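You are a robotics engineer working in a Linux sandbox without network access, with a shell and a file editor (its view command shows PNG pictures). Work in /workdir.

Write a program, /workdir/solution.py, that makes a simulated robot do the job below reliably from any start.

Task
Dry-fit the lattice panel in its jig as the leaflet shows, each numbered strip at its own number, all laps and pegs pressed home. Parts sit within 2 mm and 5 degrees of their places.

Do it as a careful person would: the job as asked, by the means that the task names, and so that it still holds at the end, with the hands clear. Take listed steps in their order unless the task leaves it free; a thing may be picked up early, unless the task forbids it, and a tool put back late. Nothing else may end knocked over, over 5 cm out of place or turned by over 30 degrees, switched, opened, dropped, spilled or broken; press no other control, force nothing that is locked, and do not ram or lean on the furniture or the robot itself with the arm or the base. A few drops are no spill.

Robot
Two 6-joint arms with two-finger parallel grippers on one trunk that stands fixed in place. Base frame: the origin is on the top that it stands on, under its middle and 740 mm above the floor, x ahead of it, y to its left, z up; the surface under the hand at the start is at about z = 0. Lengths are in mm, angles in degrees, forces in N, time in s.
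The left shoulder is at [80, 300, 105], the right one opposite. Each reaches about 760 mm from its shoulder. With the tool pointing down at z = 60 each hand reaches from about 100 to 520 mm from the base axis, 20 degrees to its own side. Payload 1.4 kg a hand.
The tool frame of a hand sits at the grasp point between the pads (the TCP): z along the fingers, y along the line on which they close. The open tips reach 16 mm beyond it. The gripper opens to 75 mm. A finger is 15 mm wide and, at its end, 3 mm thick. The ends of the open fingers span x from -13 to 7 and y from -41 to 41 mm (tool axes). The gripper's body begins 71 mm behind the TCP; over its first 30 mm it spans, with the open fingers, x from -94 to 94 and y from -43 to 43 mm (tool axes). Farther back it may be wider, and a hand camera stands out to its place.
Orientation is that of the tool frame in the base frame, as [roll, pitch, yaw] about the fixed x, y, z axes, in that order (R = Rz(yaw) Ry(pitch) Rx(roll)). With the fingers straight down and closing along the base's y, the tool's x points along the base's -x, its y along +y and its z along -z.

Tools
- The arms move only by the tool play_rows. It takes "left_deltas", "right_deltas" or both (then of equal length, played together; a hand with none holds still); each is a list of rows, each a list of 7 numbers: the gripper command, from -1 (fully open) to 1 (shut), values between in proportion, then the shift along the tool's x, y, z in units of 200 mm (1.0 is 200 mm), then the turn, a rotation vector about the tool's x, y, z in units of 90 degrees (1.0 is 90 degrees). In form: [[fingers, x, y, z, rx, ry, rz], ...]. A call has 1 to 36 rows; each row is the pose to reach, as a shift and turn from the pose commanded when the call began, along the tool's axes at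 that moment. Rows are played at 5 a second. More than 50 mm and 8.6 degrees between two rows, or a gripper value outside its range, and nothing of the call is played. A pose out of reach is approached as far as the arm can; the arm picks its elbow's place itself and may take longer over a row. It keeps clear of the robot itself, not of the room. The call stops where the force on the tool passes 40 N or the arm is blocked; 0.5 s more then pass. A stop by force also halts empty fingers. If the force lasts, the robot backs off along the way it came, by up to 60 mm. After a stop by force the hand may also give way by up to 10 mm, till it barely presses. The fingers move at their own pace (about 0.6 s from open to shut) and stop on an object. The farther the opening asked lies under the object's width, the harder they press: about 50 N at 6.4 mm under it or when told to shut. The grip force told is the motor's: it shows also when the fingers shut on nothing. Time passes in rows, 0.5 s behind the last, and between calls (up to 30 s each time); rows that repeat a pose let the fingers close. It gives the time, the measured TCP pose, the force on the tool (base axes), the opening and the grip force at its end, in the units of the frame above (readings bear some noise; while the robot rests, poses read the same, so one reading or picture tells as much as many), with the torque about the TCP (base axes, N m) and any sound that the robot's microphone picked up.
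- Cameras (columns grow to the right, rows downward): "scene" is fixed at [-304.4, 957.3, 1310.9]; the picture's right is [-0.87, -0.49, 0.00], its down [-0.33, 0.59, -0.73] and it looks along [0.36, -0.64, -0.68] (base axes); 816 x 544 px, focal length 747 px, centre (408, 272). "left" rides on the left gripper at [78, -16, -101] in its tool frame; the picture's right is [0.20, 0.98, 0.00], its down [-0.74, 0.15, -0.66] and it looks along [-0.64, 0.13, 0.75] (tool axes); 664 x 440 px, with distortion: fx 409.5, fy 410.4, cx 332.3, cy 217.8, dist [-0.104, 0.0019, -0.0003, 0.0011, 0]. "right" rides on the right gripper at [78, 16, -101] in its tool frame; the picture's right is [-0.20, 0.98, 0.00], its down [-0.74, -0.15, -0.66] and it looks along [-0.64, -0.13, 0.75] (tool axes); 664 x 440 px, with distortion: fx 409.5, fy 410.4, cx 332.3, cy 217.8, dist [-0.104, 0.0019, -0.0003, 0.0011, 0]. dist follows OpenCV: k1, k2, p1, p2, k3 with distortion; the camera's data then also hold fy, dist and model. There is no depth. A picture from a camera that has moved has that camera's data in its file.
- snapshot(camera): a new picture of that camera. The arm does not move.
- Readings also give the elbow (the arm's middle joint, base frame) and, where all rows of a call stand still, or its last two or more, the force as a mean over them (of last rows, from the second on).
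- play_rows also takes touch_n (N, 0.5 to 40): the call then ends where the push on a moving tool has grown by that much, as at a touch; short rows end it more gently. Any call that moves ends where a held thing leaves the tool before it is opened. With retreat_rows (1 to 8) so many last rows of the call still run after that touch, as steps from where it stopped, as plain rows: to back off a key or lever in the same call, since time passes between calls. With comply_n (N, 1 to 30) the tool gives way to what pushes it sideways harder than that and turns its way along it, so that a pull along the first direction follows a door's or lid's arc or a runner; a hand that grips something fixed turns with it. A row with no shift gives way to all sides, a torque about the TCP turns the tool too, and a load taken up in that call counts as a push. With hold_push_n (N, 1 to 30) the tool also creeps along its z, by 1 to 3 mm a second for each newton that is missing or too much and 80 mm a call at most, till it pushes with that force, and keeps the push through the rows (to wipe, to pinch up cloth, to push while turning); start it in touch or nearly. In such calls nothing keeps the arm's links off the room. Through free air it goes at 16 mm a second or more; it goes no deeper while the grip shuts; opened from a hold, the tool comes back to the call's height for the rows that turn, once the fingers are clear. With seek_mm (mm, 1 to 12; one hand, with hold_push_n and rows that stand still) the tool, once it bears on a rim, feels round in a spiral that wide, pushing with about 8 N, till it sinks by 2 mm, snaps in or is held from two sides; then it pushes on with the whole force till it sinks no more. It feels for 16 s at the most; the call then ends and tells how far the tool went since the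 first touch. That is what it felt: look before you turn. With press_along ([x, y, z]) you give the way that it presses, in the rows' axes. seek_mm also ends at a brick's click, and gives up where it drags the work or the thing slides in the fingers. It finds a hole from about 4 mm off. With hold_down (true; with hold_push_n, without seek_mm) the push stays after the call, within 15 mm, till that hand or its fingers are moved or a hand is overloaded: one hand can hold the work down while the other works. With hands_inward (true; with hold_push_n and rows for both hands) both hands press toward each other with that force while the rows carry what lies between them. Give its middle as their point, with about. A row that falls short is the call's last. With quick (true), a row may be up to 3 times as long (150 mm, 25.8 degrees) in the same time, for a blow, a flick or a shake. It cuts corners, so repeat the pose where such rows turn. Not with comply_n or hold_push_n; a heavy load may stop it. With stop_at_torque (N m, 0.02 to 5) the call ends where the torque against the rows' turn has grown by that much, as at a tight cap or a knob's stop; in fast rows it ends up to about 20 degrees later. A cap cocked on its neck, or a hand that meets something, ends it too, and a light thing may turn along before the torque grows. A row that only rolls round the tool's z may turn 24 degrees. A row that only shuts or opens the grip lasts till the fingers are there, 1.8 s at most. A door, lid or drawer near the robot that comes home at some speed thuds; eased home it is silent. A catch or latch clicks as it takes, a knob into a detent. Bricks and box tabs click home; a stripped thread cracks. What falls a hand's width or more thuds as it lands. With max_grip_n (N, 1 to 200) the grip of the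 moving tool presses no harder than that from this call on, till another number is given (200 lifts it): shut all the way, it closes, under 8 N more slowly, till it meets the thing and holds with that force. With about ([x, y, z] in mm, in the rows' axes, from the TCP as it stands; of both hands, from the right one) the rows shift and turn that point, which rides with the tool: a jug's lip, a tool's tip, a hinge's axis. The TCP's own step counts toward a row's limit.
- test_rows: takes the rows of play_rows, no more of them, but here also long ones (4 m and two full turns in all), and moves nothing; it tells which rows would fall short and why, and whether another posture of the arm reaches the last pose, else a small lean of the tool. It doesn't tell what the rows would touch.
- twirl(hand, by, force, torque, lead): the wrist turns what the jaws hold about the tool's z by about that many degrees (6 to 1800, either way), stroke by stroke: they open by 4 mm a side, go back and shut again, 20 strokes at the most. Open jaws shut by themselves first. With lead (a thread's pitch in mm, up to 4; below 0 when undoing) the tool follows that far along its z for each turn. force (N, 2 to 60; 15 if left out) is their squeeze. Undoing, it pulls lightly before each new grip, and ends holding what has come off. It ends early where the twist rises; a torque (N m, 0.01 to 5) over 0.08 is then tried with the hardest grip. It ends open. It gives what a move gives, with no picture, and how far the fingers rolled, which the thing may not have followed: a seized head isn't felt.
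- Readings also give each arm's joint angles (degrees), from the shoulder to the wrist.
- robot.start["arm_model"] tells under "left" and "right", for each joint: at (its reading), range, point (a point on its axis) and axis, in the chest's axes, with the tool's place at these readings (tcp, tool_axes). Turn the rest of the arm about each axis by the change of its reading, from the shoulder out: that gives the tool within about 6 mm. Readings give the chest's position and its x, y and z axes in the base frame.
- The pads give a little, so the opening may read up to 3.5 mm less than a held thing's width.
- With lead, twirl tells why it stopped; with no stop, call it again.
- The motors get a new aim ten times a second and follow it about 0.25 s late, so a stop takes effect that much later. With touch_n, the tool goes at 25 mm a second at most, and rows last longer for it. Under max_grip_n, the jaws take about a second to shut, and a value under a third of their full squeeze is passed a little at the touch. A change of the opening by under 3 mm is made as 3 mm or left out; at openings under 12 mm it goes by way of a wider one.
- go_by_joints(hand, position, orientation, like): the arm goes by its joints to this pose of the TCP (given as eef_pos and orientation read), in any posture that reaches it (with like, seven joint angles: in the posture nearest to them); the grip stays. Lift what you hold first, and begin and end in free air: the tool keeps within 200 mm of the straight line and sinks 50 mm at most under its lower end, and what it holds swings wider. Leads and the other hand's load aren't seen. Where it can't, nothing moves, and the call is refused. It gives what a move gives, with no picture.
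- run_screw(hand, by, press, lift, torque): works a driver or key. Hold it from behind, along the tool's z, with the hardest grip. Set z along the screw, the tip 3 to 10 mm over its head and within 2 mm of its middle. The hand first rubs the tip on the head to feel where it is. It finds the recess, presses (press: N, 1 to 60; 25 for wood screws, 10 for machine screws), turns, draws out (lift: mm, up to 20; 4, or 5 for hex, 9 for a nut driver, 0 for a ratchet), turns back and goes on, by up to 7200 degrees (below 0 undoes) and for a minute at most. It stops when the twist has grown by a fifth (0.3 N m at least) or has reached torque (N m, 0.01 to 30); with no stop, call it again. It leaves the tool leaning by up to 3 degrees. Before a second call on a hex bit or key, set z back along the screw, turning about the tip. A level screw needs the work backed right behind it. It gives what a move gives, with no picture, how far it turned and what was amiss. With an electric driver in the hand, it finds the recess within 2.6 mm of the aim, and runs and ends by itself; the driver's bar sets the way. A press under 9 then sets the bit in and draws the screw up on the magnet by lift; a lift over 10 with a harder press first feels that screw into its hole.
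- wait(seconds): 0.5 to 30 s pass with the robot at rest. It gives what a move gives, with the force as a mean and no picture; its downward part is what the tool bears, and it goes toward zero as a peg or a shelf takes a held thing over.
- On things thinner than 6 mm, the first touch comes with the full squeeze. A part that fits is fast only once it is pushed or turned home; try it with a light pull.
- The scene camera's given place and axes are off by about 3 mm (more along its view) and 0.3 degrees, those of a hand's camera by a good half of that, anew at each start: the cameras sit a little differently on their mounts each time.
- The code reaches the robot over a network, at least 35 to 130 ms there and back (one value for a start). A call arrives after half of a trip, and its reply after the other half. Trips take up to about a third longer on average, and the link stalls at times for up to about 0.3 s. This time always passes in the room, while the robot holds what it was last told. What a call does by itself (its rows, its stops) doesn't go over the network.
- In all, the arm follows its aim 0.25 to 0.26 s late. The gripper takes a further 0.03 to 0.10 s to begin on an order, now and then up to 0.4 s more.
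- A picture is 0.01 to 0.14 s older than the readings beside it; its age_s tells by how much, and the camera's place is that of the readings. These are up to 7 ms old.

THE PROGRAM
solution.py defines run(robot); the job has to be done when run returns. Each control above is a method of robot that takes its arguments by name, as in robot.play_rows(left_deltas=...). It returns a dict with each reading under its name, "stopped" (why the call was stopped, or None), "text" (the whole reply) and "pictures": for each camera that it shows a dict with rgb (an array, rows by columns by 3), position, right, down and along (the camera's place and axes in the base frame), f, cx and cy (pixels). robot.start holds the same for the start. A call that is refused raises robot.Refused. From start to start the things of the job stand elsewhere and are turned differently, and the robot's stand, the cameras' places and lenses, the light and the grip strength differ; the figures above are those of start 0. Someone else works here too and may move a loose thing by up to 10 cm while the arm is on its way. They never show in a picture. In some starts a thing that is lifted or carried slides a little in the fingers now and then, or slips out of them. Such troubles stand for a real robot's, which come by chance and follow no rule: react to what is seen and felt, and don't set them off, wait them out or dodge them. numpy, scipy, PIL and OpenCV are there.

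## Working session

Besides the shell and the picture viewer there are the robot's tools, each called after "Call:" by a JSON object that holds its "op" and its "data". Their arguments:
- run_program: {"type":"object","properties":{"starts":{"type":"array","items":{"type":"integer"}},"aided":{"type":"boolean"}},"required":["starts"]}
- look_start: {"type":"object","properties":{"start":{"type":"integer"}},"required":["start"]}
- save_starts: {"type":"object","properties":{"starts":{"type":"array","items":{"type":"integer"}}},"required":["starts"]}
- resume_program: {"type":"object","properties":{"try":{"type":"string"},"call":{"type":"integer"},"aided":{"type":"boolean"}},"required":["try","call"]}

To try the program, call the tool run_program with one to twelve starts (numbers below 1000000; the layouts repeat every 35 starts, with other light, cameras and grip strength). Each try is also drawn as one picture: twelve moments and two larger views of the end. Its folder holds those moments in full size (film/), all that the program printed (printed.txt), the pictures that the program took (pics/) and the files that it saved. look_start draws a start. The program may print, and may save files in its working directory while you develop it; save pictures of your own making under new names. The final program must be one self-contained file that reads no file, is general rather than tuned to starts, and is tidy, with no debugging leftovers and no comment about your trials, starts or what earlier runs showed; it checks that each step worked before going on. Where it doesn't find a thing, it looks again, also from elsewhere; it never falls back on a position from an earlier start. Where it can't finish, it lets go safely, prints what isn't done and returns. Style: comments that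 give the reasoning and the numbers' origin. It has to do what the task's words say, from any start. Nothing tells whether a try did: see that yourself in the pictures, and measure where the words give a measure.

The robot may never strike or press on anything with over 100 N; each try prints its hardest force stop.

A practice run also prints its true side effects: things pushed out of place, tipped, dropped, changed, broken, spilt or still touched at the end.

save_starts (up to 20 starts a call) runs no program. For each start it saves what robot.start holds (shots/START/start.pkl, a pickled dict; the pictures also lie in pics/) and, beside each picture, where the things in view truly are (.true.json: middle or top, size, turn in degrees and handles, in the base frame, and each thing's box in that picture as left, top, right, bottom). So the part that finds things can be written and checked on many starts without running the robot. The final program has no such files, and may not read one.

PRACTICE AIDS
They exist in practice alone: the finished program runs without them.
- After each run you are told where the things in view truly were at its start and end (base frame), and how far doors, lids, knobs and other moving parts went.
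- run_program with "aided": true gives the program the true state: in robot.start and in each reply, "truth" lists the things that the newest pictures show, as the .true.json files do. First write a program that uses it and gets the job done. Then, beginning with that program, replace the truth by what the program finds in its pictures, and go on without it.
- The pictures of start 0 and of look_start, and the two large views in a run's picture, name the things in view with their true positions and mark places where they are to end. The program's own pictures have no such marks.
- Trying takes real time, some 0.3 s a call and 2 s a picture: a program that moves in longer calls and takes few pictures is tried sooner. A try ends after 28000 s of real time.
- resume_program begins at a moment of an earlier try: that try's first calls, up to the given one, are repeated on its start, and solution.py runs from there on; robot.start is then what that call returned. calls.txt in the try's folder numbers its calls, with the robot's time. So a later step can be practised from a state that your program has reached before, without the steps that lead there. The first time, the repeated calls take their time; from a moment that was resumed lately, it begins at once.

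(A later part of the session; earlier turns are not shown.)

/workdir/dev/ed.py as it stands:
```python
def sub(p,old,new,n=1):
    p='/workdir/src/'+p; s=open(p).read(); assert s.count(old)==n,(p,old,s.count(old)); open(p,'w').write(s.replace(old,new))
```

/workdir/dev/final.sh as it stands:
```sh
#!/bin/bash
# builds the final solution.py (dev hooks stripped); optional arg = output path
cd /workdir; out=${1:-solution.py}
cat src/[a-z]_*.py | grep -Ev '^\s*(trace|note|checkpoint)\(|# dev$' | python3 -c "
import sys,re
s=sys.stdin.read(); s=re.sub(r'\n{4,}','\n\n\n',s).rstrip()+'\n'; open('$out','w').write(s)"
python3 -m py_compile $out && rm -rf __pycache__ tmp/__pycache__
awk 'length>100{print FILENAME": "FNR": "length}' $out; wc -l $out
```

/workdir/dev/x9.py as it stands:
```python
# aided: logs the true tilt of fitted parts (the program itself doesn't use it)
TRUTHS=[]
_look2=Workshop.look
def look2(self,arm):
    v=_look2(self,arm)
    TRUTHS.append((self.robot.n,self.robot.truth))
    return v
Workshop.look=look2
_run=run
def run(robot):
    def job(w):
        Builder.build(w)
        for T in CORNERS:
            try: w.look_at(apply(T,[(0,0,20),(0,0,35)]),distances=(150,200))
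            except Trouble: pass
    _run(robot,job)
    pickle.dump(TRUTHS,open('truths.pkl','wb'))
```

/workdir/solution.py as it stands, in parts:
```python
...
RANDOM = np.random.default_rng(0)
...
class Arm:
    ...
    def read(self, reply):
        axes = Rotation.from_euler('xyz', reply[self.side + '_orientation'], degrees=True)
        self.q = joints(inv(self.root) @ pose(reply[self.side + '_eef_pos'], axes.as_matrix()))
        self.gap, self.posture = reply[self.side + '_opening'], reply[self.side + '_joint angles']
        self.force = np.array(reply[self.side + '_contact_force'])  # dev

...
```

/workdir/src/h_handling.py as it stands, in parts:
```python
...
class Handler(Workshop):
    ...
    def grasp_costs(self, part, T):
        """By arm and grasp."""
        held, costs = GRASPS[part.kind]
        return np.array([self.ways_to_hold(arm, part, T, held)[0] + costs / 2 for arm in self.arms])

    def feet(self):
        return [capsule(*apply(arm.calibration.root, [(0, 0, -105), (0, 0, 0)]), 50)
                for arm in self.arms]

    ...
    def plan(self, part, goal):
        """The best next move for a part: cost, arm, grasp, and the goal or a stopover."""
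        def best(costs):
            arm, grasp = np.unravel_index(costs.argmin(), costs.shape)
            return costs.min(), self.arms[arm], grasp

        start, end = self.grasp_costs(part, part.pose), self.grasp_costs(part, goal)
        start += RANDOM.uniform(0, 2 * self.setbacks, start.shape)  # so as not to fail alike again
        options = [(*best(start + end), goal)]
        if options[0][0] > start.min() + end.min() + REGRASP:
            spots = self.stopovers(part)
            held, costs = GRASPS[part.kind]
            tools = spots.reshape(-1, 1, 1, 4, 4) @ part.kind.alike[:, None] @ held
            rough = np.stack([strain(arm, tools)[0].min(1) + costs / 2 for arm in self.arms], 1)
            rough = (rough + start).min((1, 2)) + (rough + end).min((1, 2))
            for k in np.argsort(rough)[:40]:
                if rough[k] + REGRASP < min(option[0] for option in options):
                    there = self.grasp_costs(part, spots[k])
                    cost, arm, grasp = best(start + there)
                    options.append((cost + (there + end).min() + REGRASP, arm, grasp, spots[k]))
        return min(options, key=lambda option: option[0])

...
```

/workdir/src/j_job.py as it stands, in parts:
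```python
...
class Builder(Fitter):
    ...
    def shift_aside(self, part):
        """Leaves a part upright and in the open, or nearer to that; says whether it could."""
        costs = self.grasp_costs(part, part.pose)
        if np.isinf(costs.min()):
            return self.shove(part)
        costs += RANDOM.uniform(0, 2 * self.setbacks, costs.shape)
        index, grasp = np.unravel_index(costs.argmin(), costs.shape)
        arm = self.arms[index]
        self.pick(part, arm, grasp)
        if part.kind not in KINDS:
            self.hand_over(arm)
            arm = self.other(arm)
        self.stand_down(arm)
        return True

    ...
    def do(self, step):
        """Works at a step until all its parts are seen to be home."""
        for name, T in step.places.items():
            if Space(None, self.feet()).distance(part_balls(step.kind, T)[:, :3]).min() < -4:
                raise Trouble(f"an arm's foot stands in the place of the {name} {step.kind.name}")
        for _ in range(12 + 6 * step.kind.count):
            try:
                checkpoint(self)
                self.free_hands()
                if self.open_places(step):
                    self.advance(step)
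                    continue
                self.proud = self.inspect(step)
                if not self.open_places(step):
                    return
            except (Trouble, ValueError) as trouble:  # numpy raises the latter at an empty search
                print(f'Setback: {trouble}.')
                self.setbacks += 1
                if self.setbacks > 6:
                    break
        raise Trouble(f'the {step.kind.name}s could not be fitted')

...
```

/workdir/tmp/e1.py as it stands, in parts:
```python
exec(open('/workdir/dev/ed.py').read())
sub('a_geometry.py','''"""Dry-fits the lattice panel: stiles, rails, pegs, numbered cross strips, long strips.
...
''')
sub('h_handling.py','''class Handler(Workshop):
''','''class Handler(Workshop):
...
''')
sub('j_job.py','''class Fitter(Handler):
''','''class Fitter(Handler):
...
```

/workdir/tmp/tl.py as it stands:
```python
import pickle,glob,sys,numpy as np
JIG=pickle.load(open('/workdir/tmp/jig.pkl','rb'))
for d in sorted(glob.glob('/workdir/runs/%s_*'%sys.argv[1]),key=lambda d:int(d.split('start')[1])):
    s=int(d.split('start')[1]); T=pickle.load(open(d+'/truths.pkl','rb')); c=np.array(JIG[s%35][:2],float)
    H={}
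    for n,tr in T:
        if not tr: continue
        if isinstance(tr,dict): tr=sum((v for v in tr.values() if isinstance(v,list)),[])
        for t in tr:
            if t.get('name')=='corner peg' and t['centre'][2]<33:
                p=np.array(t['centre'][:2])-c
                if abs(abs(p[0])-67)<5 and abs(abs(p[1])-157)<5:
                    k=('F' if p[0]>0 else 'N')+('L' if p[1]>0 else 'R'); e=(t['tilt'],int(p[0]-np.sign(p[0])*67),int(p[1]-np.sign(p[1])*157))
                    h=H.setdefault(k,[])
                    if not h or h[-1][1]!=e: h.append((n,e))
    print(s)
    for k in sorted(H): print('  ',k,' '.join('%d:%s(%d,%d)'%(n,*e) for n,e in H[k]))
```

```bash
cd /workdir && python3 - <<'E'
exec(open('/workdir/dev/ed.py').read())
sub('h_handling.py',"""        start += RANDOM.uniform(0, 2 * self.setbacks, start.shape)  # so as not to fail alike again
""","""        start = self.varied(start)
""")
sub('h_handling.py',"""    def feet(self):
""","""    def varied(self, costs):
        \"\"\"After a setback the costs are blurred, so as not to fail in the same way again.\"\"\"
        return costs + RANDOM.uniform(0, 2 * min(self.setbacks, 3), costs.shape)

    def feet(self):
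""")
sub('j_job.py',"""        costs += RANDOM.uniform(0, 2 * self.setbacks, costs.shape)
        index, grasp = np.unravel_index(costs.argmin(), costs.shape)
""","""        index, grasp = np.unravel_index(self.varied(costs).argmin(), costs.shape)
""")
sub('j_job.py',"for _ in range(12 + 6 * step.kind.count):","for _ in range(20 + 6 * step.kind.count):")
sub('j_job.py',"if self.setbacks > 6:","if self.setbacks > 10:")
sub('h_handling.py',"""        start, end = self.grasp_costs(part, part.pose), self.grasp_costs(part, goal)
        start = self.varied(start)
""","""        start, end = self.varied(self.grasp_costs(part, part.pose)), self.grasp_costs(part, goal)
""")
E
dev/build.sh dev/dbg.py dev/xlib.py dev/x1.py dev/x9.py; wc -l solution.py; cat dev/x1.py; cat dev/xlib.py | head -80
```

```text
2688 solution.py
def run(robot, job=None):
    w=fresh(robot,Builder)
    import sys
    real=sys.stdout; buf=io.StringIO(); sys.stdout=buf
    def whole():
        try: (job or Builder.build)(w)
        except Trouble as t: print('Giving up:',t)
        finally: w.finish()
    try: guarded(w,whole)
    finally: sys.stdout=real
    open('log.txt','w').write(buf.getvalue())
    L=buf.getvalue().split('\n')
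    print('\n'.join(l[:130] for l in L if l.startswith(('Setback','Trying','END','Trace','  File','Not done','Giving')) or 'Error' in l or 'DROPPED' in l or 'tamped' in l)[-1200:])
NOTES=[]
def note(tag,o):
    if tag=='' and NOTES: flush()
    NOTES.append(tag+'%.1f,%.1f,%.1f'%tuple(o[:3]))
def flush():
    if NOTES: print('    sink',len(NOTES),' '.join(NOTES)); NOTES.clear()
def checkpoint(w):
    flush(); save(w); print('ck',w.robot.n,'t',round(w.robot.clock))
def guarded(w,f):
    try: f()
    except Exception: traceback.print_exc()
    flush(); dump()
    print('END calls',w.robot.n,'pics',w.robot.pics,'cpu',round(time.process_time()))
def resumed(robot,run,n):
    w=load(robot,run,n); w.__class__=Builder; w.__dict__.setdefault('setbacks',0)
    w.begin=lambda: None
    return w
```

Call:
{"op": "run_program", "data": {"starts": [105,109,21,5], "aided": true}}

```text
start 105: the program ran to its end; ended at 1654 s after 846 calls; force stops 0; side effects: none; picture: runs/041_start105/film.png
truly, at the start (base frame, mm): frame stile middle [369.0, -467.0, 8.0], turned 3.0 degrees; frame rail middle [231.0, -585.0, 8.0], turned 168.0 degrees; frame stile middle [518.0, -535.0, 8.0], turned 0.0 degrees; frame rail middle [445.0, -674.0, 8.0], turned -120.0 degrees; numbered cross strip middle [96.0, 164.0, 9.0], turned 19.0 degrees; numbered cross strip middle [253.0, 105.0, 16.0], turned -90.0 degrees; numbered cross strip middle [294.0, 105.0, 16.0], turned -90.0 degrees; numbered cross strip middle [335.0, 105.0, 16.0], turned -90.0 degrees; numbered cross strip middle [376.0, 105.0, 16.0], turned -90.0 degrees; numbered cross strip middle [434.0, 194.0, 9.0], turned 174.0 degrees; numbered cross strip middle [458.0, 105.0, 16.0], turned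 -90.0 degrees; long notched strip middle [461.0, -185.0, 16.0], turned -90.0 degrees; long notched strip middle [499.0, -185.0, 16.0], turned -90.0 degrees; corner peg middle [267.0, 220.0, 23.0], turned -90.0 degrees; corner peg middle [312.0, 220.0, 23.0], turned -90.0 degrees; corner peg middle [357.0, 220.0, 23.0], turned -90.0 degrees
truly, at the end (base frame, mm): frame stile middle [377.0, -185.0, 20.0], turned 90.0 degrees; frame rail middle [310.0, -342.0, 20.0], turned 0.0 degrees; frame stile middle [243.0, -185.0, 20.0], turned -90.0 degrees; frame rail middle [311.0, -28.0, 20.0], turned -180.0 degrees; numbered cross strip middle [310.0, -186.0, 21.0], turned 180.0 degrees; numbered cross strip middle [311.0, -78.0, 21.0], turned 180.0 degrees; numbered cross strip middle [310.0, -258.0, 21.0], turned 180.0 degrees; numbered cross strip middle [310.0, -150.0, 21.0], turned 180.0 degrees; numbered cross strip middle [310.0, -294.0, 21.0], turned 180.0 degrees; numbered cross strip middle [310.0, -114.0, 21.0], turned 180.0 degrees; numbered cross strip middle [310.0, -222.0, 21.0], turned 180.0 degrees; long notched strip middle [328.0, -185.0, 21.0], turned -90.0 degrees; long notched strip middle [293.0, -186.0, 21.0], turned -90.0 degrees; corner peg middle [377.0, -343.0, 30.0], turned -145.0 degrees; corner peg middle [243.0, -342.0, 30.0], turned 150.0 degrees; corner peg middle [378.0, -28.0, 30.0], turned -130.0 degrees
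    175 tamped stile -138.4 -0.69
Trying again, as the rail has caught on a stile.
END calls 846 pics 128 cpu 98

start 109: the program ran to its end; ended at 1639 s after 824 calls; force stops 0; side effects: none; picture: runs/041_start109/film.png
truly, at the start (base frame, mm): frame stile middle [170.0, -106.0, 8.0], turned -2.0 degrees; frame rail middle [228.0, -333.0, 8.0], turned 129.0 degrees; frame stile middle [298.0, -176.0, 8.0], turned -176.0 degrees; frame rail middle [381.0, -292.0, 8.0], turned 137.0 degrees; numbered cross strip middle [126.0, 455.0, 9.0], turned 129.0 degrees; numbered cross strip middle [253.0, 405.0, 16.0], turned -90.0 degrees; numbered cross strip middle [294.0, 405.0, 16.0], turned -90.0 degrees; numbered cross strip middle [335.0, 405.0, 16.0], turned -90.0 degrees; numbered cross strip middle [376.0, 405.0, 16.0], turned -90.0 degrees; numbered cross strip middle [417.0, 405.0, 16.0], turned -90.0 degrees; numbered cross strip middle [590.0, 442.0, 9.0], turned -89.0 degrees; long notched strip middle [461.0, 115.0, 16.0], turned -90.0 degrees; long notched strip middle [499.0, 115.0, 16.0], turned -90.0 degrees; corner peg middle [267.0, 520.0, 23.0], turned -90.0 degrees; corner peg middle [312.0, 520.0, 23.0], turned -90.0 degrees; corner peg middle [357.0, 520.0, 23.0], turned -90.0 degrees
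truly, at the end (base frame, mm): frame stile middle [377.0, 115.0, 20.0], turned 90.0 degrees; frame rail middle [310.0, -42.0, 20.0], turned 0.0 degrees; frame stile middle [243.0, 115.0, 20.0], turned -90.0 degrees; frame rail middle [310.0, 272.0, 20.0], turned -180.0 degrees; numbered cross strip middle [310.0, 115.0, 21.0], turned 0.0 degrees; numbered cross strip middle [310.0, 223.0, 21.0], turned -180.0 degrees; numbered cross strip middle [310.0, 43.0, 21.0], turned -180.0 degrees; numbered cross strip middle [310.0, 151.0, 21.0], turned -180.0 degrees; numbered cross strip middle [310.0, 7.0, 21.0], turned -180.0 degrees; numbered cross strip middle [310.0, 187.0, 21.0], turned -180.0 degrees; numbered cross strip middle [310.0, 79.0, 21.0], turned 0.0 degrees; long notched strip middle [328.0, 116.0, 21.0], turned -90.0 degrees; long notched strip middle [292.0, 115.0, 21.0], turned -90.0 degrees; corner peg middle [243.0, 272.0, 30.0], turned -110.0 degrees
Trying again, as the rail has caught on a stile.
Setback: the rail is not where it was.
END calls 824 pics 126 cpu 82

start 21: the program ran to its end; ended at 1856 s after 887 calls; force stops 0; side effects: none; picture: runs/041_start21/film.png
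truly, at the start (base frame, mm): frame stile middle [271.0, -441.0, 8.0], turned 1.0 degrees; frame rail middle [40.0, -544.0, 8.0], turned 76.0 degrees; frame stile middle [264.0, -504.0, 8.0], turned 0.0 degrees; frame rail middle [352.0, -662.0, 8.0], turned -128.0 degrees; numbered cross strip middle [-75.0, -68.0, 9.0], turned 96.0 degrees; numbered cross strip middle [67.0, -40.0, 9.0], turned 84.0 degrees; numbered cross strip middle [232.0, 13.0, 9.0], turned -177.0 degrees; numbered cross strip middle [235.0, 105.0, 16.0], turned -90.0 degrees; numbered cross strip middle [276.0, 105.0, 16.0], turned -90.0 degrees; numbered cross strip middle [317.0, 105.0, 16.0], turned -90.0 degrees; numbered cross strip middle [358.0, 105.0, 16.0], turned -90.0 degrees; long notched strip middle [361.0, -185.0, 16.0], turned -90.0 degrees; long notched strip middle [399.0, -185.0, 16.0], turned -90.0 degrees; corner peg middle [167.0, 220.0, 23.0], turned -90.0 degrees; corner peg middle [212.0, 220.0, 23.0], turned -90.0 degrees; corner peg middle [257.0, 220.0, 23.0], turned -90.0 degrees
truly, at the end (base frame, mm): frame stile middle [277.0, -185.0, 20.0], turned 90.0 degrees; frame rail middle [209.0, -342.0, 20.0], turned 0.0 degrees; frame stile middle [143.0, -185.0, 20.0], turned -90.0 degrees; frame rail middle [210.0, -28.0, 20.0], turned 180.0 degrees; numbered cross strip middle [209.0, -185.0, 21.0], turned 0.0 degrees; numbered cross strip middle [209.0, -77.0, 21.0], turned 180.0 degrees; numbered cross strip middle [209.0, -257.0, 21.0], turned 180.0 degrees; numbered cross strip middle [209.0, -149.0, 21.0], turned 180.0 degrees; numbered cross strip middle [209.0, -293.0, 21.0], turned 0.0 degrees; numbered cross strip middle [209.0, -113.0, 21.0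], turned 180.0 degrees; numbered cross strip middle [209.0, -221.0, 21.0], turned 180.0 degrees; long notched strip middle [228.0, -185.0, 21.0], turned -90.0 degrees; long notched strip middle [191.0, -185.0, 21.0], turned -90.0 degrees; corner peg middle [142.0, -343.0, 30.0], turned -132.0 degrees; corner peg middle [142.0, -28.0, 30.0], turned -160.0 degrees; corner peg middle [276.0, -342.0, 30.0], turned -135.0 degrees
Setback: stopped in row 6 (right hand): the held thing left the tool; the commanded pose is now the measured one.
    86 DROPPED stile [  61.15 -256.05   26.52   -0.44   -0.3     0.76]
Setback: stopped in row 5 (right hand): the held thing left the tool; the commanded pose is now the measured one.
    197 DROPPED rail [  89.82 -301.21    9.98    0.19   -0.07   59.8 ]
END calls 887 pics 141 cpu 130

start 5: the program ran to its end; ended at 1519 s after 761 calls; force stops 0; side effects: none; picture: runs/041_start5/film.png
truly, at the start (base frame, mm): frame stile middle [247.0, -68.0, 8.0], turned -4.0 degrees; frame rail middle [263.0, -264.0, 8.0], turned -179.0 degrees; frame stile middle [195.0, -154.0, 8.0], turned 4.0 degrees; frame rail middle [429.0, -311.0, 8.0], turned 126.0 degrees; numbered cross strip middle [-18.0, 485.0, 9.0], turned 52.0 degrees; numbered cross strip middle [203.0, 455.0, 16.0], turned -90.0 degrees; numbered cross strip middle [244.0, 455.0, 16.0], turned -90.0 degrees; numbered cross strip middle [285.0, 455.0, 16.0], turned -90.0 degrees; numbered cross strip middle [315.0, 538.0, 9.0], turned 173.0 degrees; numbered cross strip middle [367.0, 455.0, 16.0], turned -90.0 degrees; numbered cross strip middle [408.0, 455.0, 16.0], turned -90.0 degrees; long notched strip middle [411.0, 165.0, 16.0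], turned -90.0 degrees; long notched strip middle [449.0, 165.0, 16.0], turned -90.0 degrees; corner peg middle [217.0, 570.0, 23.0], turned -90.0 degrees; corner peg middle [262.0, 570.0, 23.0], turned -90.0 degrees; corner peg middle [307.0, 570.0, 23.0], turned -90.0 degrees
truly, at the end (base frame, mm): frame stile middle [327.0, 165.0, 20.0], turned 90.0 degrees; frame rail middle [260.0, 8.0, 20.0], turned 0.0 degrees; frame stile middle [193.0, 165.0, 20.0], turned -90.0 degrees; frame rail middle [260.0, 322.0, 20.0], turned -180.0 degrees; numbered cross strip middle [260.0, 166.0, 21.0], turned 0.0 degrees; numbered cross strip middle [260.0, 274.0, 21.0], turned 180.0 degrees; numbered cross strip middle [260.0, 94.0, 21.0], turned 180.0 degrees; numbered cross strip middle [260.0, 202.0, 21.0], turned 180.0 degrees; numbered cross strip middle [260.0, 58.0, 21.0], turned 180.0 degrees; numbered cross strip middle [260.0, 238.0, 21.0], turned 180.0 degrees; numbered cross strip middle [260.0, 130.0, 21.0], turned 180.0 degrees; long notched strip middle [278.0, 165.0, 21.0], turned -90.0 degrees; long notched strip middle [242.0, 166.0, 21.0], turned -90.0 degrees; corner peg middle [326.0, 8.0, 30.0], turned 160.0 degrees; corner peg middle [192.0, 8.0, 30.0], turned 158.0 degrees; corner peg middle [327.0, 322.0, 30.0], turned -142.0 degrees
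END calls 761 pics 114 cpu 79
```

```bash
cd /workdir && python3 tmp/tl.py 041; for d in runs/041_*; do echo $d; grep -E 'seating|squared|tamped|NO VIEW|Not done|panel' $d/log.txt | cut -c1-420; done
```

```text
5
   FL 330:1(-1,0) 480:1(0,0)
   FR 278:0(0,0) 665:0(-1,0)
   NL 362:0(-1,0) 506:0(0,0)
   NR 304:0(0,1) 330:1(0,1) 362:1(0,0) 665:1(-1,0)
21
   FL 451:0(-1,0) 553:0(0,0) 851:0(-1,0)
   FR 351:2(-1,0) 608:2(0,0) 792:2(0,-1) 820:2(-1,0)
   NL 447:2(-1,0) 543:2(0,0) 820:2(-1,0)
   NR 370:0(-1,-1) 412:0(0,-1) 447:0(0,0) 820:0(-1,-1)
105
   FL 378:1(0,0) 749:1(-1,0) 784:1(1,0)
   FR 312:2(-1,0) 404:2(0,0) 749:2(-1,-1) 784:2(0,-1)
   NR 352:1(-1,1) 575:1(0,0) 749:1(-1,0) 784:1(0,0)
109
   FL 366:1(-1,0) 665:1(0,0)
   FR 307:1(-1,1) 340:1(0,1) 665:1(0,0)
   NL 620:0(-1,0)
   NR 340:0(0,1) 665:0(0,0) 735:0(-1,0) 762:0(0,0)
runs/041_start105
    163 seating 4 st[ 0.1 -0.8]0.6 st[ 2.4 -0. ]0.4
    175 tamped stile -138.4 -0.69
    180 seating 1 st[-0.1  0.5]0.6
    180 seating 0
    279 seating 3 st[ 0.2 -0.1]0.3 st[ 0.6 -0.1]0.3 ra[0. 0.]0.2 ra[-0.2  0.1]0.3
    279 seating 0
    279 seating 0
    439 seating 10 st[-0.2 -0. ]0.1 st[-0.  -0.1]0.1 ra[-0.  -0.2]0.1 ra[-0.3  0.1]0.1 pe[ 0.  -0.7 -0.3]0.7 pe[-0.5  0.8 -1.5]0.8 pe[-0.1 -1.1 -0.7]0.7 pe[-0.3 -0.4 -0.6]0.7
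    439 seating 0
    439 seating 0
    719 seating 13 st[ 0.  -0.1]0.1 st[ 0.  -0.3]0.1 ra[-0.1 -0.1]0.1 ra[-0.2 -0.2]0.1 pe[-0.5 -0.3 -0.3]0.8 pe[-0.1  0.8 -1.3]0.8 pe[ 0.  -0.9 -1. ]0.8 pe[-0.6 -0.  -0.7]0.8 cr[-0.1 -0.1]0.2 cr[-0.  0.]0.2 cr[ 0.1 -0.1]0.1 cr[-0.1 -0. ]0.2 cr[-0.2  0.1]0.1 cr[-0.  -0.3]0.1 cr[-0.2  0.1]0.2
    719 seating 0
    719 seating 0
    829 seating 12 st[-0.2 -0.4]0.2 st[-0.4 -0.1]0.1 ra[-0.2  0.2]0.1 ra[-0.1 -0.1]0.1 pe[-0.4 -0.4 -0. ]0.8 pe[-0.5  0.6 -0.2]0.7 pe[ 0.2 -1.6 -1.1]0.8 pe[-0.2 -0.3 -0.6]0.8 cr[-0.1 -0. ]0.1 cr[-0.1 -0.2]0.2 cr[ 0.  -0.1]0.2 cr[-0.  0.]0.1 cr[-0.1  0.1]0.1 cr[ 0.1 -0.2]0.1 cr[-0.  -0.1]0.2 lo[0.2 0.3]0.2 lo[-0.   0.3]0.2
    829 seating 0
    829 seating 0
The panel is fitted.
runs/041_start109
    141 seating 3 st[1.3 0.3]0.5 st[0.3 0.1]0.4
    141 seating 0
    141 seating 0
    276 seating 3 st[-0.8 -0.4]0.6 st[-0.5 -0.4]0.5 ra[-0.3 -0.3]0.6 ra[ 0.  -0.7]0.2
    276 seating 0
    276 seating 0
    427 seating 11 st[ 0.2 -0.1]0.1 st[-0.1  0. ]0.1 ra[-0.2 -0.1]0.1 ra[-0.  -0.2]0.1 pe[ 0.2 -1.  -0. ]0.8 pe[ 0.4 -0.7 -1.3]0.7 pe[-0.1 -0.3 -1.1]0.8 pe[-0.  -0.3 -0.4]0.8
    427 seating 0
    427 seating 0
    704 seating 10 st[-0.2 -0. ]0.2 st[-0.1 -0.2]0.1 ra[-0.2 -0.1]0.2 ra[-0.1 -0.2]0.1 pe[-0.1 -0.2 -0.7]0.7 pe[-0.2 -1.  -0.6]0.8 pe[ 0.1 -0.1 -0.9]0.7 pe[-0.  -0.1 -0.1]0.8 cr[-0.1 -0. ]0.2 cr[-0.1 -0. ]0.2 cr[-0.2 -0.2]0.3 cr[-0.1 -0.2]0.1 cr[-0.   0.1]0.2 cr[-0.3 -0.5]0.3 cr[-0.1  0.2]0.4
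    704 seating 0
    704 seating 0
    807 seating 11 st[-0.1 -0.1]0.1 st[-0.2 -0.1]0.2 ra[-0.1 -0.2]0.1 ra[-0.2 -0.3]0.1 pe[-0.3 -0.5  0.5]0.8 pe[ 0.1  0.  -0.2]0.7 pe[-0.  -0.7 -0.8]0.8 pe[-0.1 -0.5  0.3]0.8 cr[ 0.1 -0. ]0.1 cr[-0.   0.2]0.3 cr[0.  0.1]0.1 cr[0.  0.2]0.3 cr[0. 0.]0.1 cr[0.  0.2]0.2 cr[-0.1 -0. ]0.2 lo[-0. -0.]0.1 lo[-0.1  0. ]0.1
    807 seating 0
    807 seating 0
The panel is fitted.
runs/041_start21
    180 seating 2 st[-0.1  0. ]0.4 st[-0.7 -0.2]0.7
    180 seating 0
    180 seating 0
    296 seating 4 st[ 0.1 -0.6]0.5 st[-0.9  0.3]0.3 ra[-0.9 -0.5]0.3 ra[ 0.1 -0.1]0.2
    296 seating 0
    296 seating 0
    510 seating 15 st[-0.1 -0.1]0.1 st[-0.2  0. ]0.1 ra[-0.2 -0. ]0.1 ra[-0.1 -0.1]0.1 pe[-0.1  0.7 -0.2]0.8 pe[-0.3 -0.7 -1.5]0.8 pe[ 0.   0.9 -1.9]0.7 pe[-0.3  1.3 -1.3]0.8
    510 seating 0
    510 seating 0
    760 seating 9 st[-0.2 -0. ]0.1 st[ 0.1 -0.1]0.1 ra[-0.3 -0.1]0.1 ra[-0.1 -0.1]0.1 pe[-0.2  0.7  0.3]0.8 pe[-0.3 -1.5 -1.1]0.8 pe[ 0.   0.7 -1.5]0.8 pe[ 0.2 -0.1 -0.8]0.8 cr[-0.1 -0. ]0.2 cr[-0.  -0.1]0.1 cr[-0.1 -0.1]0.1 cr[-0.1 -0.1]0.1 cr[-0.1 -0.1]0.1 cr[-0.1 -0.2]0.1 cr[-0.1 -0.2]0.1
    760 seating 0
    760 seating 0
    870 seating 14 st[-0.3 -0.3]0.1 st[-0.2 -0.2]0.1 ra[-0.2 -0. ]0.1 ra[-0.1 -0.2]0.1 pe[0.  0.9 0.4]0.8 pe[ 0.2 -1.2 -1.1]0.7 pe[-0.   1.3 -1.7]0.8 pe[-0.6  0.1 -0.7]0.8 cr[ 0.1 -0. ]0.1 cr[-0.  0.]0.1 cr[ 0.1 -0. ]0.1 cr[-0.  -0.1]0.1 cr[ 0.  -0.1]0.1 cr[ 0.1 -0.1]0.1 cr[ 0.1 -0. ]0.1 lo[ 0.1 -0.3]0.1 lo[ 0.1 -0.2]0.1
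    870 seating 0
    870 seating 0
The panel is fitted.
runs/041_start5
    131 seating 2 st[-0.1 -0.2]0.4 st[ 0.3 -0.2]0.4
    131 seating 0
    131 seating 0
    237 seating 3 st[-0.2 -0.3]0.7 st[-0.1 -0.8]0.7 ra[-0.4 -0.7]0.3 ra[-0.6 -0.3]0.3
    237 seating 0
    237 seating 0
    399 seating 10 st[-0.2  0. ]0.1 st[-0.2 -0. ]0.1 ra[-0.1 -0.2]0.1 ra[-0.1 -0.1]0.1 pe[-0.1 -0.5  0. ]0.8 pe[-0.2 -1.   0.4]0.8 pe[-0.2 -0.5 -0.7]0.8 pe[-0.2  0.2 -0.5]0.7
    399 seating 0
    399 seating 0
    633 seating 11 st[ 0.  -0.2]0.2 st[ 0.1 -0.2]0.1 ra[-0.1 -0.2]0.1 ra[-0.2 -0.1]0.1 pe[ 0.2  0.7 -0.5]0.8 pe[-0.5 -0.1  0.4]0.7 pe[-0.3  0.1 -0.1]0.8 pe[-0.2  0.3 -0.4]0.7 cr[-0. -0.]0.2 cr[-0.2 -0. ]0.1 cr[-0.1  0. ]0.2 cr[-0.  -0.2]0.1 cr[-0.3  0.1]0.2 cr[-0.2 -0. ]0.1 cr[-0.  -0.1]0.1
    633 seating 0
    633 seating 0
    743 seating 12 st[-0.2 -0.1]0.1 st[-0.4 -0.1]0.1 ra[ 0.  -0.3]0.1 ra[-0.2 -0.3]0.1 pe[-0.8  0.1 -0.4]0.8 pe[-0.2 -0.1 -0.8]0.7 pe[ 0.3 -0.5  0.6]0.8 pe[-0.6  0.1 -0.2]0.8 cr[ 0.  -0.3]0.1 cr[0.2 0.3]0.1 cr[ 0.2 -0.1]0.1 cr[0.5 0.1]0.1 cr[ 0.1 -0.2]0.1 cr[0.3 0.1]0.1 cr[ 0.2 -0.1]0.1 lo[-0. -0.]0.1 lo[-0.1  0.1]0.1
    743 seating 0
    743 seating 0
The panel is fitted.
```

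```bash
cd /workdir && dev/final.sh && python3 dev/lint.py solution.py; grep -nE '\b(trace|note|checkpoint|pickle|open\(|truth|import os|dev)\b' solution.py; grep -nEi 'start [0-9]|trial|earlier run|practice|tries' solution.py; sed -n 1,330p solution.py
```

```text
2547 solution.py
unused top ['run']
unread attrs set()
no docstring: ['add'] []
1214:        return np.sqrt(np.trace(self.levers @ self.covariance() @ self.levers.T))
430:            entries = np.where(slope < 0, t, -1e9)
431:            entry, leave = entries.max(0), np.where(slope > 0, t, 1e9).min(0)
435:            facing[i] = planes[entries[:, hit].argmax(0), :3] @ T[2, :3]
740:        trials = self.z + np.vstack([0 * self.z, step * np.eye(len(self.z))])
741:        cameras = self.camera(q[:, None], heading[:, None], trials)
936:        trials = path + self.bearing(end) + shares * loads @ np.array(units) / self.STIFFNESS
937:        room = np.minimum(self.allowance(trials, self.gap), 4 * leeway(trials))
941:            aims = trials[allowed.argmax(0), np.arange(len(loads))]
1186:        trials = [np.exp(-(along[:, None] - bars - slip) ** 2 / (2 * .8 ** 2)).sum(1)
1188:        scores.append(max(np.corrcoef(profile, trial)[0, 1] for trial in trials))
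1390:    trials = joints(pose((0, 0, height) + np.arange(0, 200, 10)[:, None] * inward) @ tool)
1391:    usable = trials[:, 2] > LOWEST[2] + 3
1392:    return trials[usable.argmax()].clip(LOWEST + 3, HIGHEST - 3) if usable.any() else q
"""Dry-fits the lattice panel in the leaflet's order: stiles, rails, pegs, cross and long strips.

The joints of the kit have under a millimetre of play, while the arms' readings are off by
centimetres at the fingertips. So a model of the kit is laid on every picture: the jig tells where
the camera truly is, which calibrates the arm, and wood that the model doesn't explain is a loose
part. The last millimetre is left to touch. The joints are soft, so aiming them beside the tool
makes a known force, and each part is rubbed about under a light push until it drops in.

Lengths are in mm, angles in degrees, forces in N. The world frame is the jig's: its origin lies
on the bench under the jig's middle, y runs along the stiles toward number 1, and z is up. Sizes
and colours were measured in the cameras' pictures, friction and stiffness in the arms' readings.
"Costs" only rank choices; 1 is about as awkward as a hand that leans by 20 degrees.
"""
import itertools

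import cv2
import numpy as np
from scipy.ndimage import maximum_filter1d
from scipy.spatial import ConvexHull
from scipy.spatial.transform import Rotation

# ------------------------------------------------------------------------------------------------
# Poses (4 x 4 matrices; all helpers also take stacks of them)
# ------------------------------------------------------------------------------------------------

X, Y, Z = range(3)
norm = np.linalg.norm


def pose(place=(0, 0, 0), axes=np.eye(3)):
    place = np.asarray(place, float)
    T = np.zeros(np.broadcast_shapes(place.shape[:-1], np.shape(axes)[:-2]) + (4, 4))
    T[..., :3, :3], T[..., :3, 3], T[..., 3, 3] = axes, place, 1
    return T


def shift(x=0, y=0, z=0):
    return pose(np.stack(np.broadcast_arrays(x, y, z), -1))


def up(T, height):
    return shift(z=height) @ T


def turn(axis, degrees):
    """A rotation about X, Y or Z."""
    c, s = np.cos(np.radians(degrees)), np.sin(np.radians(degrees))
    i, j = (axis + 1) % 3, (axis + 2) % 3
    T = np.zeros(np.shape(c) + (4, 4))
    T[..., i, i], T[..., i, j], T[..., j, i], T[..., j, j] = c, -s, s, c
    T[..., axis, axis] = T[..., 3, 3] = 1
    return T


def inv(T):
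    axes = np.swapaxes(T[..., :3, :3], -1, -2)
    return pose(-(axes @ T[..., :3, 3:])[..., 0], axes)


def apply(T, points):
    """Maps points (N x 3) by a pose, or by each pose of a stack."""
    moved = np.asarray(points, float) @ np.swapaxes(T[..., :3, :3], -1, -2)
    return moved + (T[:3, 3] if T.ndim == 2 else T[..., None, :3, 3])


def twist(x):
    """The pose of a shift x[:3] and a rotation vector x[3:]."""
    x = np.asarray(x, float)
    axes = Rotation.from_rotvec(np.radians(x[..., 3:]).reshape(-1, 3)).as_matrix()
    return pose(x[..., :3], axes.reshape(x.shape[:-1] + (3, 3)))


def untwist(T):
    vector = Rotation.from_matrix(T[..., :3, :3].reshape(-1, 3, 3)).as_rotvec(degrees=True)
    return np.concatenate([T[..., :3, 3], vector.reshape(T.shape[:-2] + (3,))], -1)


def variances(*deviations):
    return np.diag(np.square(deviations, dtype=float))


# ------------------------------------------------------------------------------------------------
# The kit and the room. All sizes were measured in pictures from the robot's cameras.
# ------------------------------------------------------------------------------------------------

BENCH, PINE, PLY, WOOD, DOWEL, INK, STEEL, HOLE, BLACK, PAPER = range(10)
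COLOURS = np.array([(100, 104, 102), (178, 152, 88), (182, 165, 128), (135, 90, 68),
                    (160, 120, 82), (100, 84, 40), (125, 125, 112), (45, 30, 24), (50, 50, 48),
                    (170, 170, 160)], float)

PITCH = 36        # of the lattice
TALLY = 3.7       # from one tally bar to the next, on the jig and on the strips
FLOOR = 12        # the jig's floor
FENCE = 18        # top of its fences
POCKET = (83.5, 173.5)               # half the room between the fences, along x and y
BENCH_AREA = (-395, 425, -600, 600)  # x from and to, y from and to


class Shape:
    """Convex pieces to draw, points on their edges to measure, and blocks to keep clear of."""

    def __init__(self):
        self.pieces, self.blocks = [], []
        self.corners = np.zeros((0, 3))
        self.edges = np.zeros((0, 7))  # point, direction, material if it outlines a flat mark

    def hull(self, corners, material):
        corners = np.asarray(corners, float)
        planes = np.unique(ConvexHull(corners).equations.round(6), axis=0)
        self.pieces.append((corners, planes, material))
        self.corners = np.vstack([self.corners, corners])

    def line(self, a, b, step=3.1, mark=-1):
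        a, b = np.array(a, float), np.array(b, float)
        count = max(1, round(norm(b - a) / step))
        rows = [np.r_[a + (b - a) * (k + .5) / count, (b - a) / norm(b - a), mark]
                for k in range(count)]
        self.edges = np.vstack([self.edges, rows])

    def loft(self, rings, material, step=3.1):
        """A convex piece through polygons of equally many corners."""
        self.hull(np.vstack(rings), material)
        for ring in rings:
            for a, b in zip(ring, np.roll(ring, 1, 0)):
                self.line(a, b, step)
        for lower, upper in zip(rings, rings[1:]):
            for a, b in zip(lower, upper):
                self.line(a, b, step)

    def box(self, xs, ys, zs, material, step=3.1):
        outline = [(xs[0], ys[0]), (xs[1], ys[0]), (xs[1], ys[1]), (xs[0], ys[1])]
        self.loft([[(x, y, z) for x, y in outline] for z in zs], material, step)

    def disc(self, x, y, z, radius, material, facing=1):
        rim = circle(radius, z)[::facing] + (x, y, 0)
        for a, b in zip(rim, np.roll(rim, 1, 0)):
            self.line(b, a, mark=material)

    def edges_at(self, T):
        return np.c_[apply(T, self.edges[:, :3]), self.edges[:, 3:6] @ T[:3, :3].T,
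                     self.edges[:, 6]]

    def moved(self, T):
        shape = Shape()
        for corners, _, material in self.pieces:
            shape.hull(apply(T, corners), material)
        shape.edges = self.edges_at(T)
        return shape


def circle(radius, z):
    angles = np.radians(np.arange(0, 360, 30))
    return np.c_[radius * 1.02 * np.cos(angles), radius * 1.02 * np.sin(angles), np.full(12, z)]


def lands(half, cuts, width):
    """The stretches of -half..half that are left between cuts of that width."""
    ends = [-half] + [cut + side * width / 2 for cut in cuts for side in (-1, 1)] + [half]
    return list(zip(ends[::2], ends[1::2]))


def block(xs, ys, zs):
    """An obstacle: pose of its middle, half sizes, and a radius that it is blown up by."""
    return pose(np.mean([xs, ys, zs], 1)), np.ptp([xs, ys, zs], axis=1) / 2, 0


def capsule(a, b, radius):
    a, b = np.array(a, float), np.array(b, float)
    axes = np.linalg.svd((b - a)[None])[2].T
    return pose((a + b) / 2, axes), np.array([norm(b - a) / 2, 0, 0]), radius


NUMBER_Y = {n: (4 - n) * PITCH for n in range(1, 8)}
CROSS_SLOTS = [shift(25 + 41 * k, 290, 7) @ turn(Z, 90) for k in range(-3, 4)]
LONG_SLOTS = [shift(170 + 19 * k, 0, 7) @ turn(Z, 90) for k in (-1, 1)]
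PEG_SLOTS = [shift(25 + 45 * k, 405, 5) for k in (-1.5, -.5, .5, 1.5)]
CORNERS = [shift(x, y, FLOOR) for y in (-157, 157) for x in (67, -67)]


def jig_shape():
    """A plywood base with four fences, their screws, and the tallies that number the places."""
    shape = Shape()
    base = (-111.5, 111.5), (-189.5, 189.5), (0, FLOOR)
    shape.box(*base, PLY, 6)
    shape.blocks.append(block(*base))
    for side in (-1, 1):
        for axis, outer, half in ((X, 109.5, 187.5), (Y, 187.5, POCKET[X])):
            inner = POCKET[axis]  # with a lead-in chamfer, 1.6 wide and 2.1 high
            profile = np.array([(inner, FLOOR), (outer, FLOOR), (outer, FENCE),
                                (inner + 1.6, FENCE), (inner, FENCE - 2.1)]) * (side, 1)
            shape.loft([np.insert(profile, 1 - axis, end, 1) for end in (-half, half)], PINE, 5)
            spans = [(side * inner, side * outer), (-half, half)][::1 - 2 * axis]
            shape.blocks.append(block(*spans, (FLOOR, FENCE)))
        for y in (-165.2, 165.2):
            shape.disc(side * 97.5, y, FENCE, 3.6, STEEL)
        for number, place in NUMBER_Y.items():
            for y in place + TALLY * (np.arange(number) - (number - 1) / 2):
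                shape.line((side * 87, y, FENCE), (side * 92, y, FENCE), 2.5, INK)
    return shape


def rack_shape(slots, half_x, half_y, half_slot):
    """A board of 12 mm with slots along y, 7.5 wide and 5 deep."""
    shape = Shape()
    x, y = np.mean(slots, 0)[:2, 3]
    xs = (x - half_x, x + half_x)
    shape.box(xs, (y - half_y, y + half_y), (0, 7), PINE, 6)
    shape.blocks.append(block(xs, (y - half_y, y + half_y), (0, 12)))
    for a, b in lands(half_x, [slot[0, 3] - x for slot in slots], 7.5):
        shape.box((x + a, x + b), (y - half_slot, y + half_slot), (7, 12), PINE, 6)
    for side in (-1, 1):
        shape.box(xs, (y + side * half_slot, y + side * half_y), (7, 12), PINE, 6)
    return shape


def peg_block_shape():
    shape = Shape()
    spans = (-65, 115), (389, 421), (0, 16)
    shape.box(*spans, PINE, 4)
    shape.blocks.append(block(*spans))
    return shape


def leaflet_shape():
    """The leaflet leans back behind the long strips. It only hides things and is in the way."""
    shape = Shape()
    shape.hull([(x, y, z) for x, z in ((212, 0), (390, 260), (425, 260), (425, 0))
                for y in (-220, 220)], PAPER)
    face = shift(215) @ turn(Y, 36) @ shift(60, 0, 150)
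    shape.blocks.append((face, np.array([60, 218, 155]), 0))
    return shape


def room_shape():
    """What else an arm could reach."""
    shape = Shape()
    far = (-2000, 2000)
    shape.blocks = [block((428, 900), far, far),                # the wall behind the leaflet
                    block(far, (-1200, -608), far),             # the wall beside the loose parts
                    block((-220, 430), (625, 1500), (0, 50)),   # the kit on the next table
                    block((200, 430), (690, 1500), (0, 260))]   # and its leaflet
    return shape


def frame_shape(half, shoulder, notches, lap):
    """A stile or rail: 32 x 16, notches 7 deep on its +y side, a half lap at each end."""
    shape = Shape()
    shape.box((-shoulder, shoulder), (-16, 9), (0, 16), WOOD)
    for xs in lands(shoulder, notches, 7.2):
        shape.box(xs, (9, 16), (0, 16), WOOD)
    for side in (-1, 1):
        shape.box((side * shoulder, side * half), (-16, 16), lap, WOOD)
        for z, facing in zip(lap, (-1, 1)):
            shape.disc(side * (half - 16), 0, z, 4.1, HOLE, facing)
    return shape


def strip_shape(half, notches, back, teeth):
    """A strip of 6 x 18 on edge: unbroken over the heights of back, notched over those of teeth."""
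    shape = Shape()
    shape.box((-half, half), (-3, 3), back, WOOD)
    for xs in lands(half, notches, 6.8):
        shape.box(xs, (-3, 3), teeth, WOOD)
    return shape


def peg_shape():
    shape = Shape()
    shape.loft([circle(2.8, 0), circle(4, 1.5), circle(4, 33.5), circle(2.8, 35)], DOWEL)
    return shape


class Kind:
    """A kind of part. Its frame lies under its middle, with x along its length.

    holds: where along x the fingers find unbroken sides; depth: how far down they may reach
    before a rack or fence is in the way; alike: the turns that leave the part as it was; firm: the
    push that brings it home.
    """

    def __init__(self, name, count, shape, holds, depth, alike, firm=12):
        self.name, self.count, self.shape = name, count, shape
        self.holds, self.depth, self.alike, self.firm = holds, depth, alike, firm
        self.length, self.width, self.height = np.ptp(shape.corners, axis=0)
        self.weight = 5.5e-6 * self.length * self.width * self.height  # hardwood, less the notches
        shape.blocks.append(block(*zip(shape.corners.min(0), shape.corners.max(0))))
        self.upright, self.origin = self, pose()
        self.flips = (0, 180) if len(alike) == 1 else (0,)  # the ways round that differ

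    def apart(self, A, B):
        """How far the part's corners move, at the most, between two poses."""
        moves = apply(A @ self.alike, self.shape.corners) - apply(B, self.shape.corners)
        return norm(moves, axis=2).max(1).min()

    def toppled(self, tumble, hold, depth, alike=(0,)):
        """The same part as it may lie after a fall; origin is where its upright frame is then."""
        corners = apply(tumble, self.shape.corners)
        low, high = corners.min(0), corners.max(0)
        origin = shift(*-(low + high)[:2] / 2, -low[2]) @ tumble
        kind = Kind(self.name, self.count, self.shape.moved(origin), (-hold, hold), depth,
                    turn(Z, alike))
        kind.upright, kind.origin = self, origin
        return kind


SEVEN, TWO = sorted(NUMBER_Y.values()), (-PITCH / 2, PITCH / 2)
STILE = Kind('stile', 2, frame_shape(173, 140.6, SEVEN, (0, 8)),
             (-90, -54, -18, 18, 54, 90), 8, turn(Z, [0]))
RAIL = Kind('rail', 2, frame_shape(83, 50.4, TWO, (8, 16)), (-36, 0, 36), 8, turn(Z, [0]))
PEG = Kind('peg', 4, peg_shape(), (0,), 14, turn(Z, np.arange(0, 360, 10)), firm=27)
CROSS = Kind('cross strip', 7, strip_shape(57.5, TWO, (0, 8.7), (8.7, 18)),
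             (-34, -5, 0, 5, 34), 10.5, turn(Z, [0, 180]))
LONG = Kind('long strip', 2, strip_shape(147.5, SEVEN, (9.3, 18), (0, 9.3)),
            (-90, -54, -18, 18, 54, 90), 10.5, turn(Z, [0, 180]))
KINDS = (STILE, RAIL, PEG, CROSS, LONG)
# Toppled parts are taken off their middles, which leaves room for the other hand.
STANCES = [*KINDS, PEG.toppled(turn(Y, 90), 11, 7, (0, 180)),
           *(kind.toppled(turn(X, roll), hold, 10)
             for kind, hold in ((STILE, 54), (RAIL, 36)) for roll in (90, 180, 270)),
           *(kind.toppled(turn(X, roll), hold, depth, alike)
             for kind, hold in ((CROSS, 34), (LONG, 54))
             for roll, depth, alike in ((90, 5, (0,)), (180, 10.5, (0, 180))))]
SLOTS = {CROSS: CROSS_SLOTS, LONG: LONG_SLOTS, PEG: PEG_SLOTS}

FIXTURE = [(shape, pose()) for shape in (
    jig_shape(), rack_shape(CROSS_SLOTS, 140, 66, 59.5), rack_shape(LONG_SLOTS, 30, 162, 149.5),
    peg_block_shape())]
LEAFLET, ROOM = (leaflet_shape(), pose()), (room_shape(), pose())
```

```bash
cd /workdir && cp solution.py tmp/final_v2.py && rm -rf tmp/src_ctx11 && cp -r src tmp/src_ctx11
```

```text
(no output)
```

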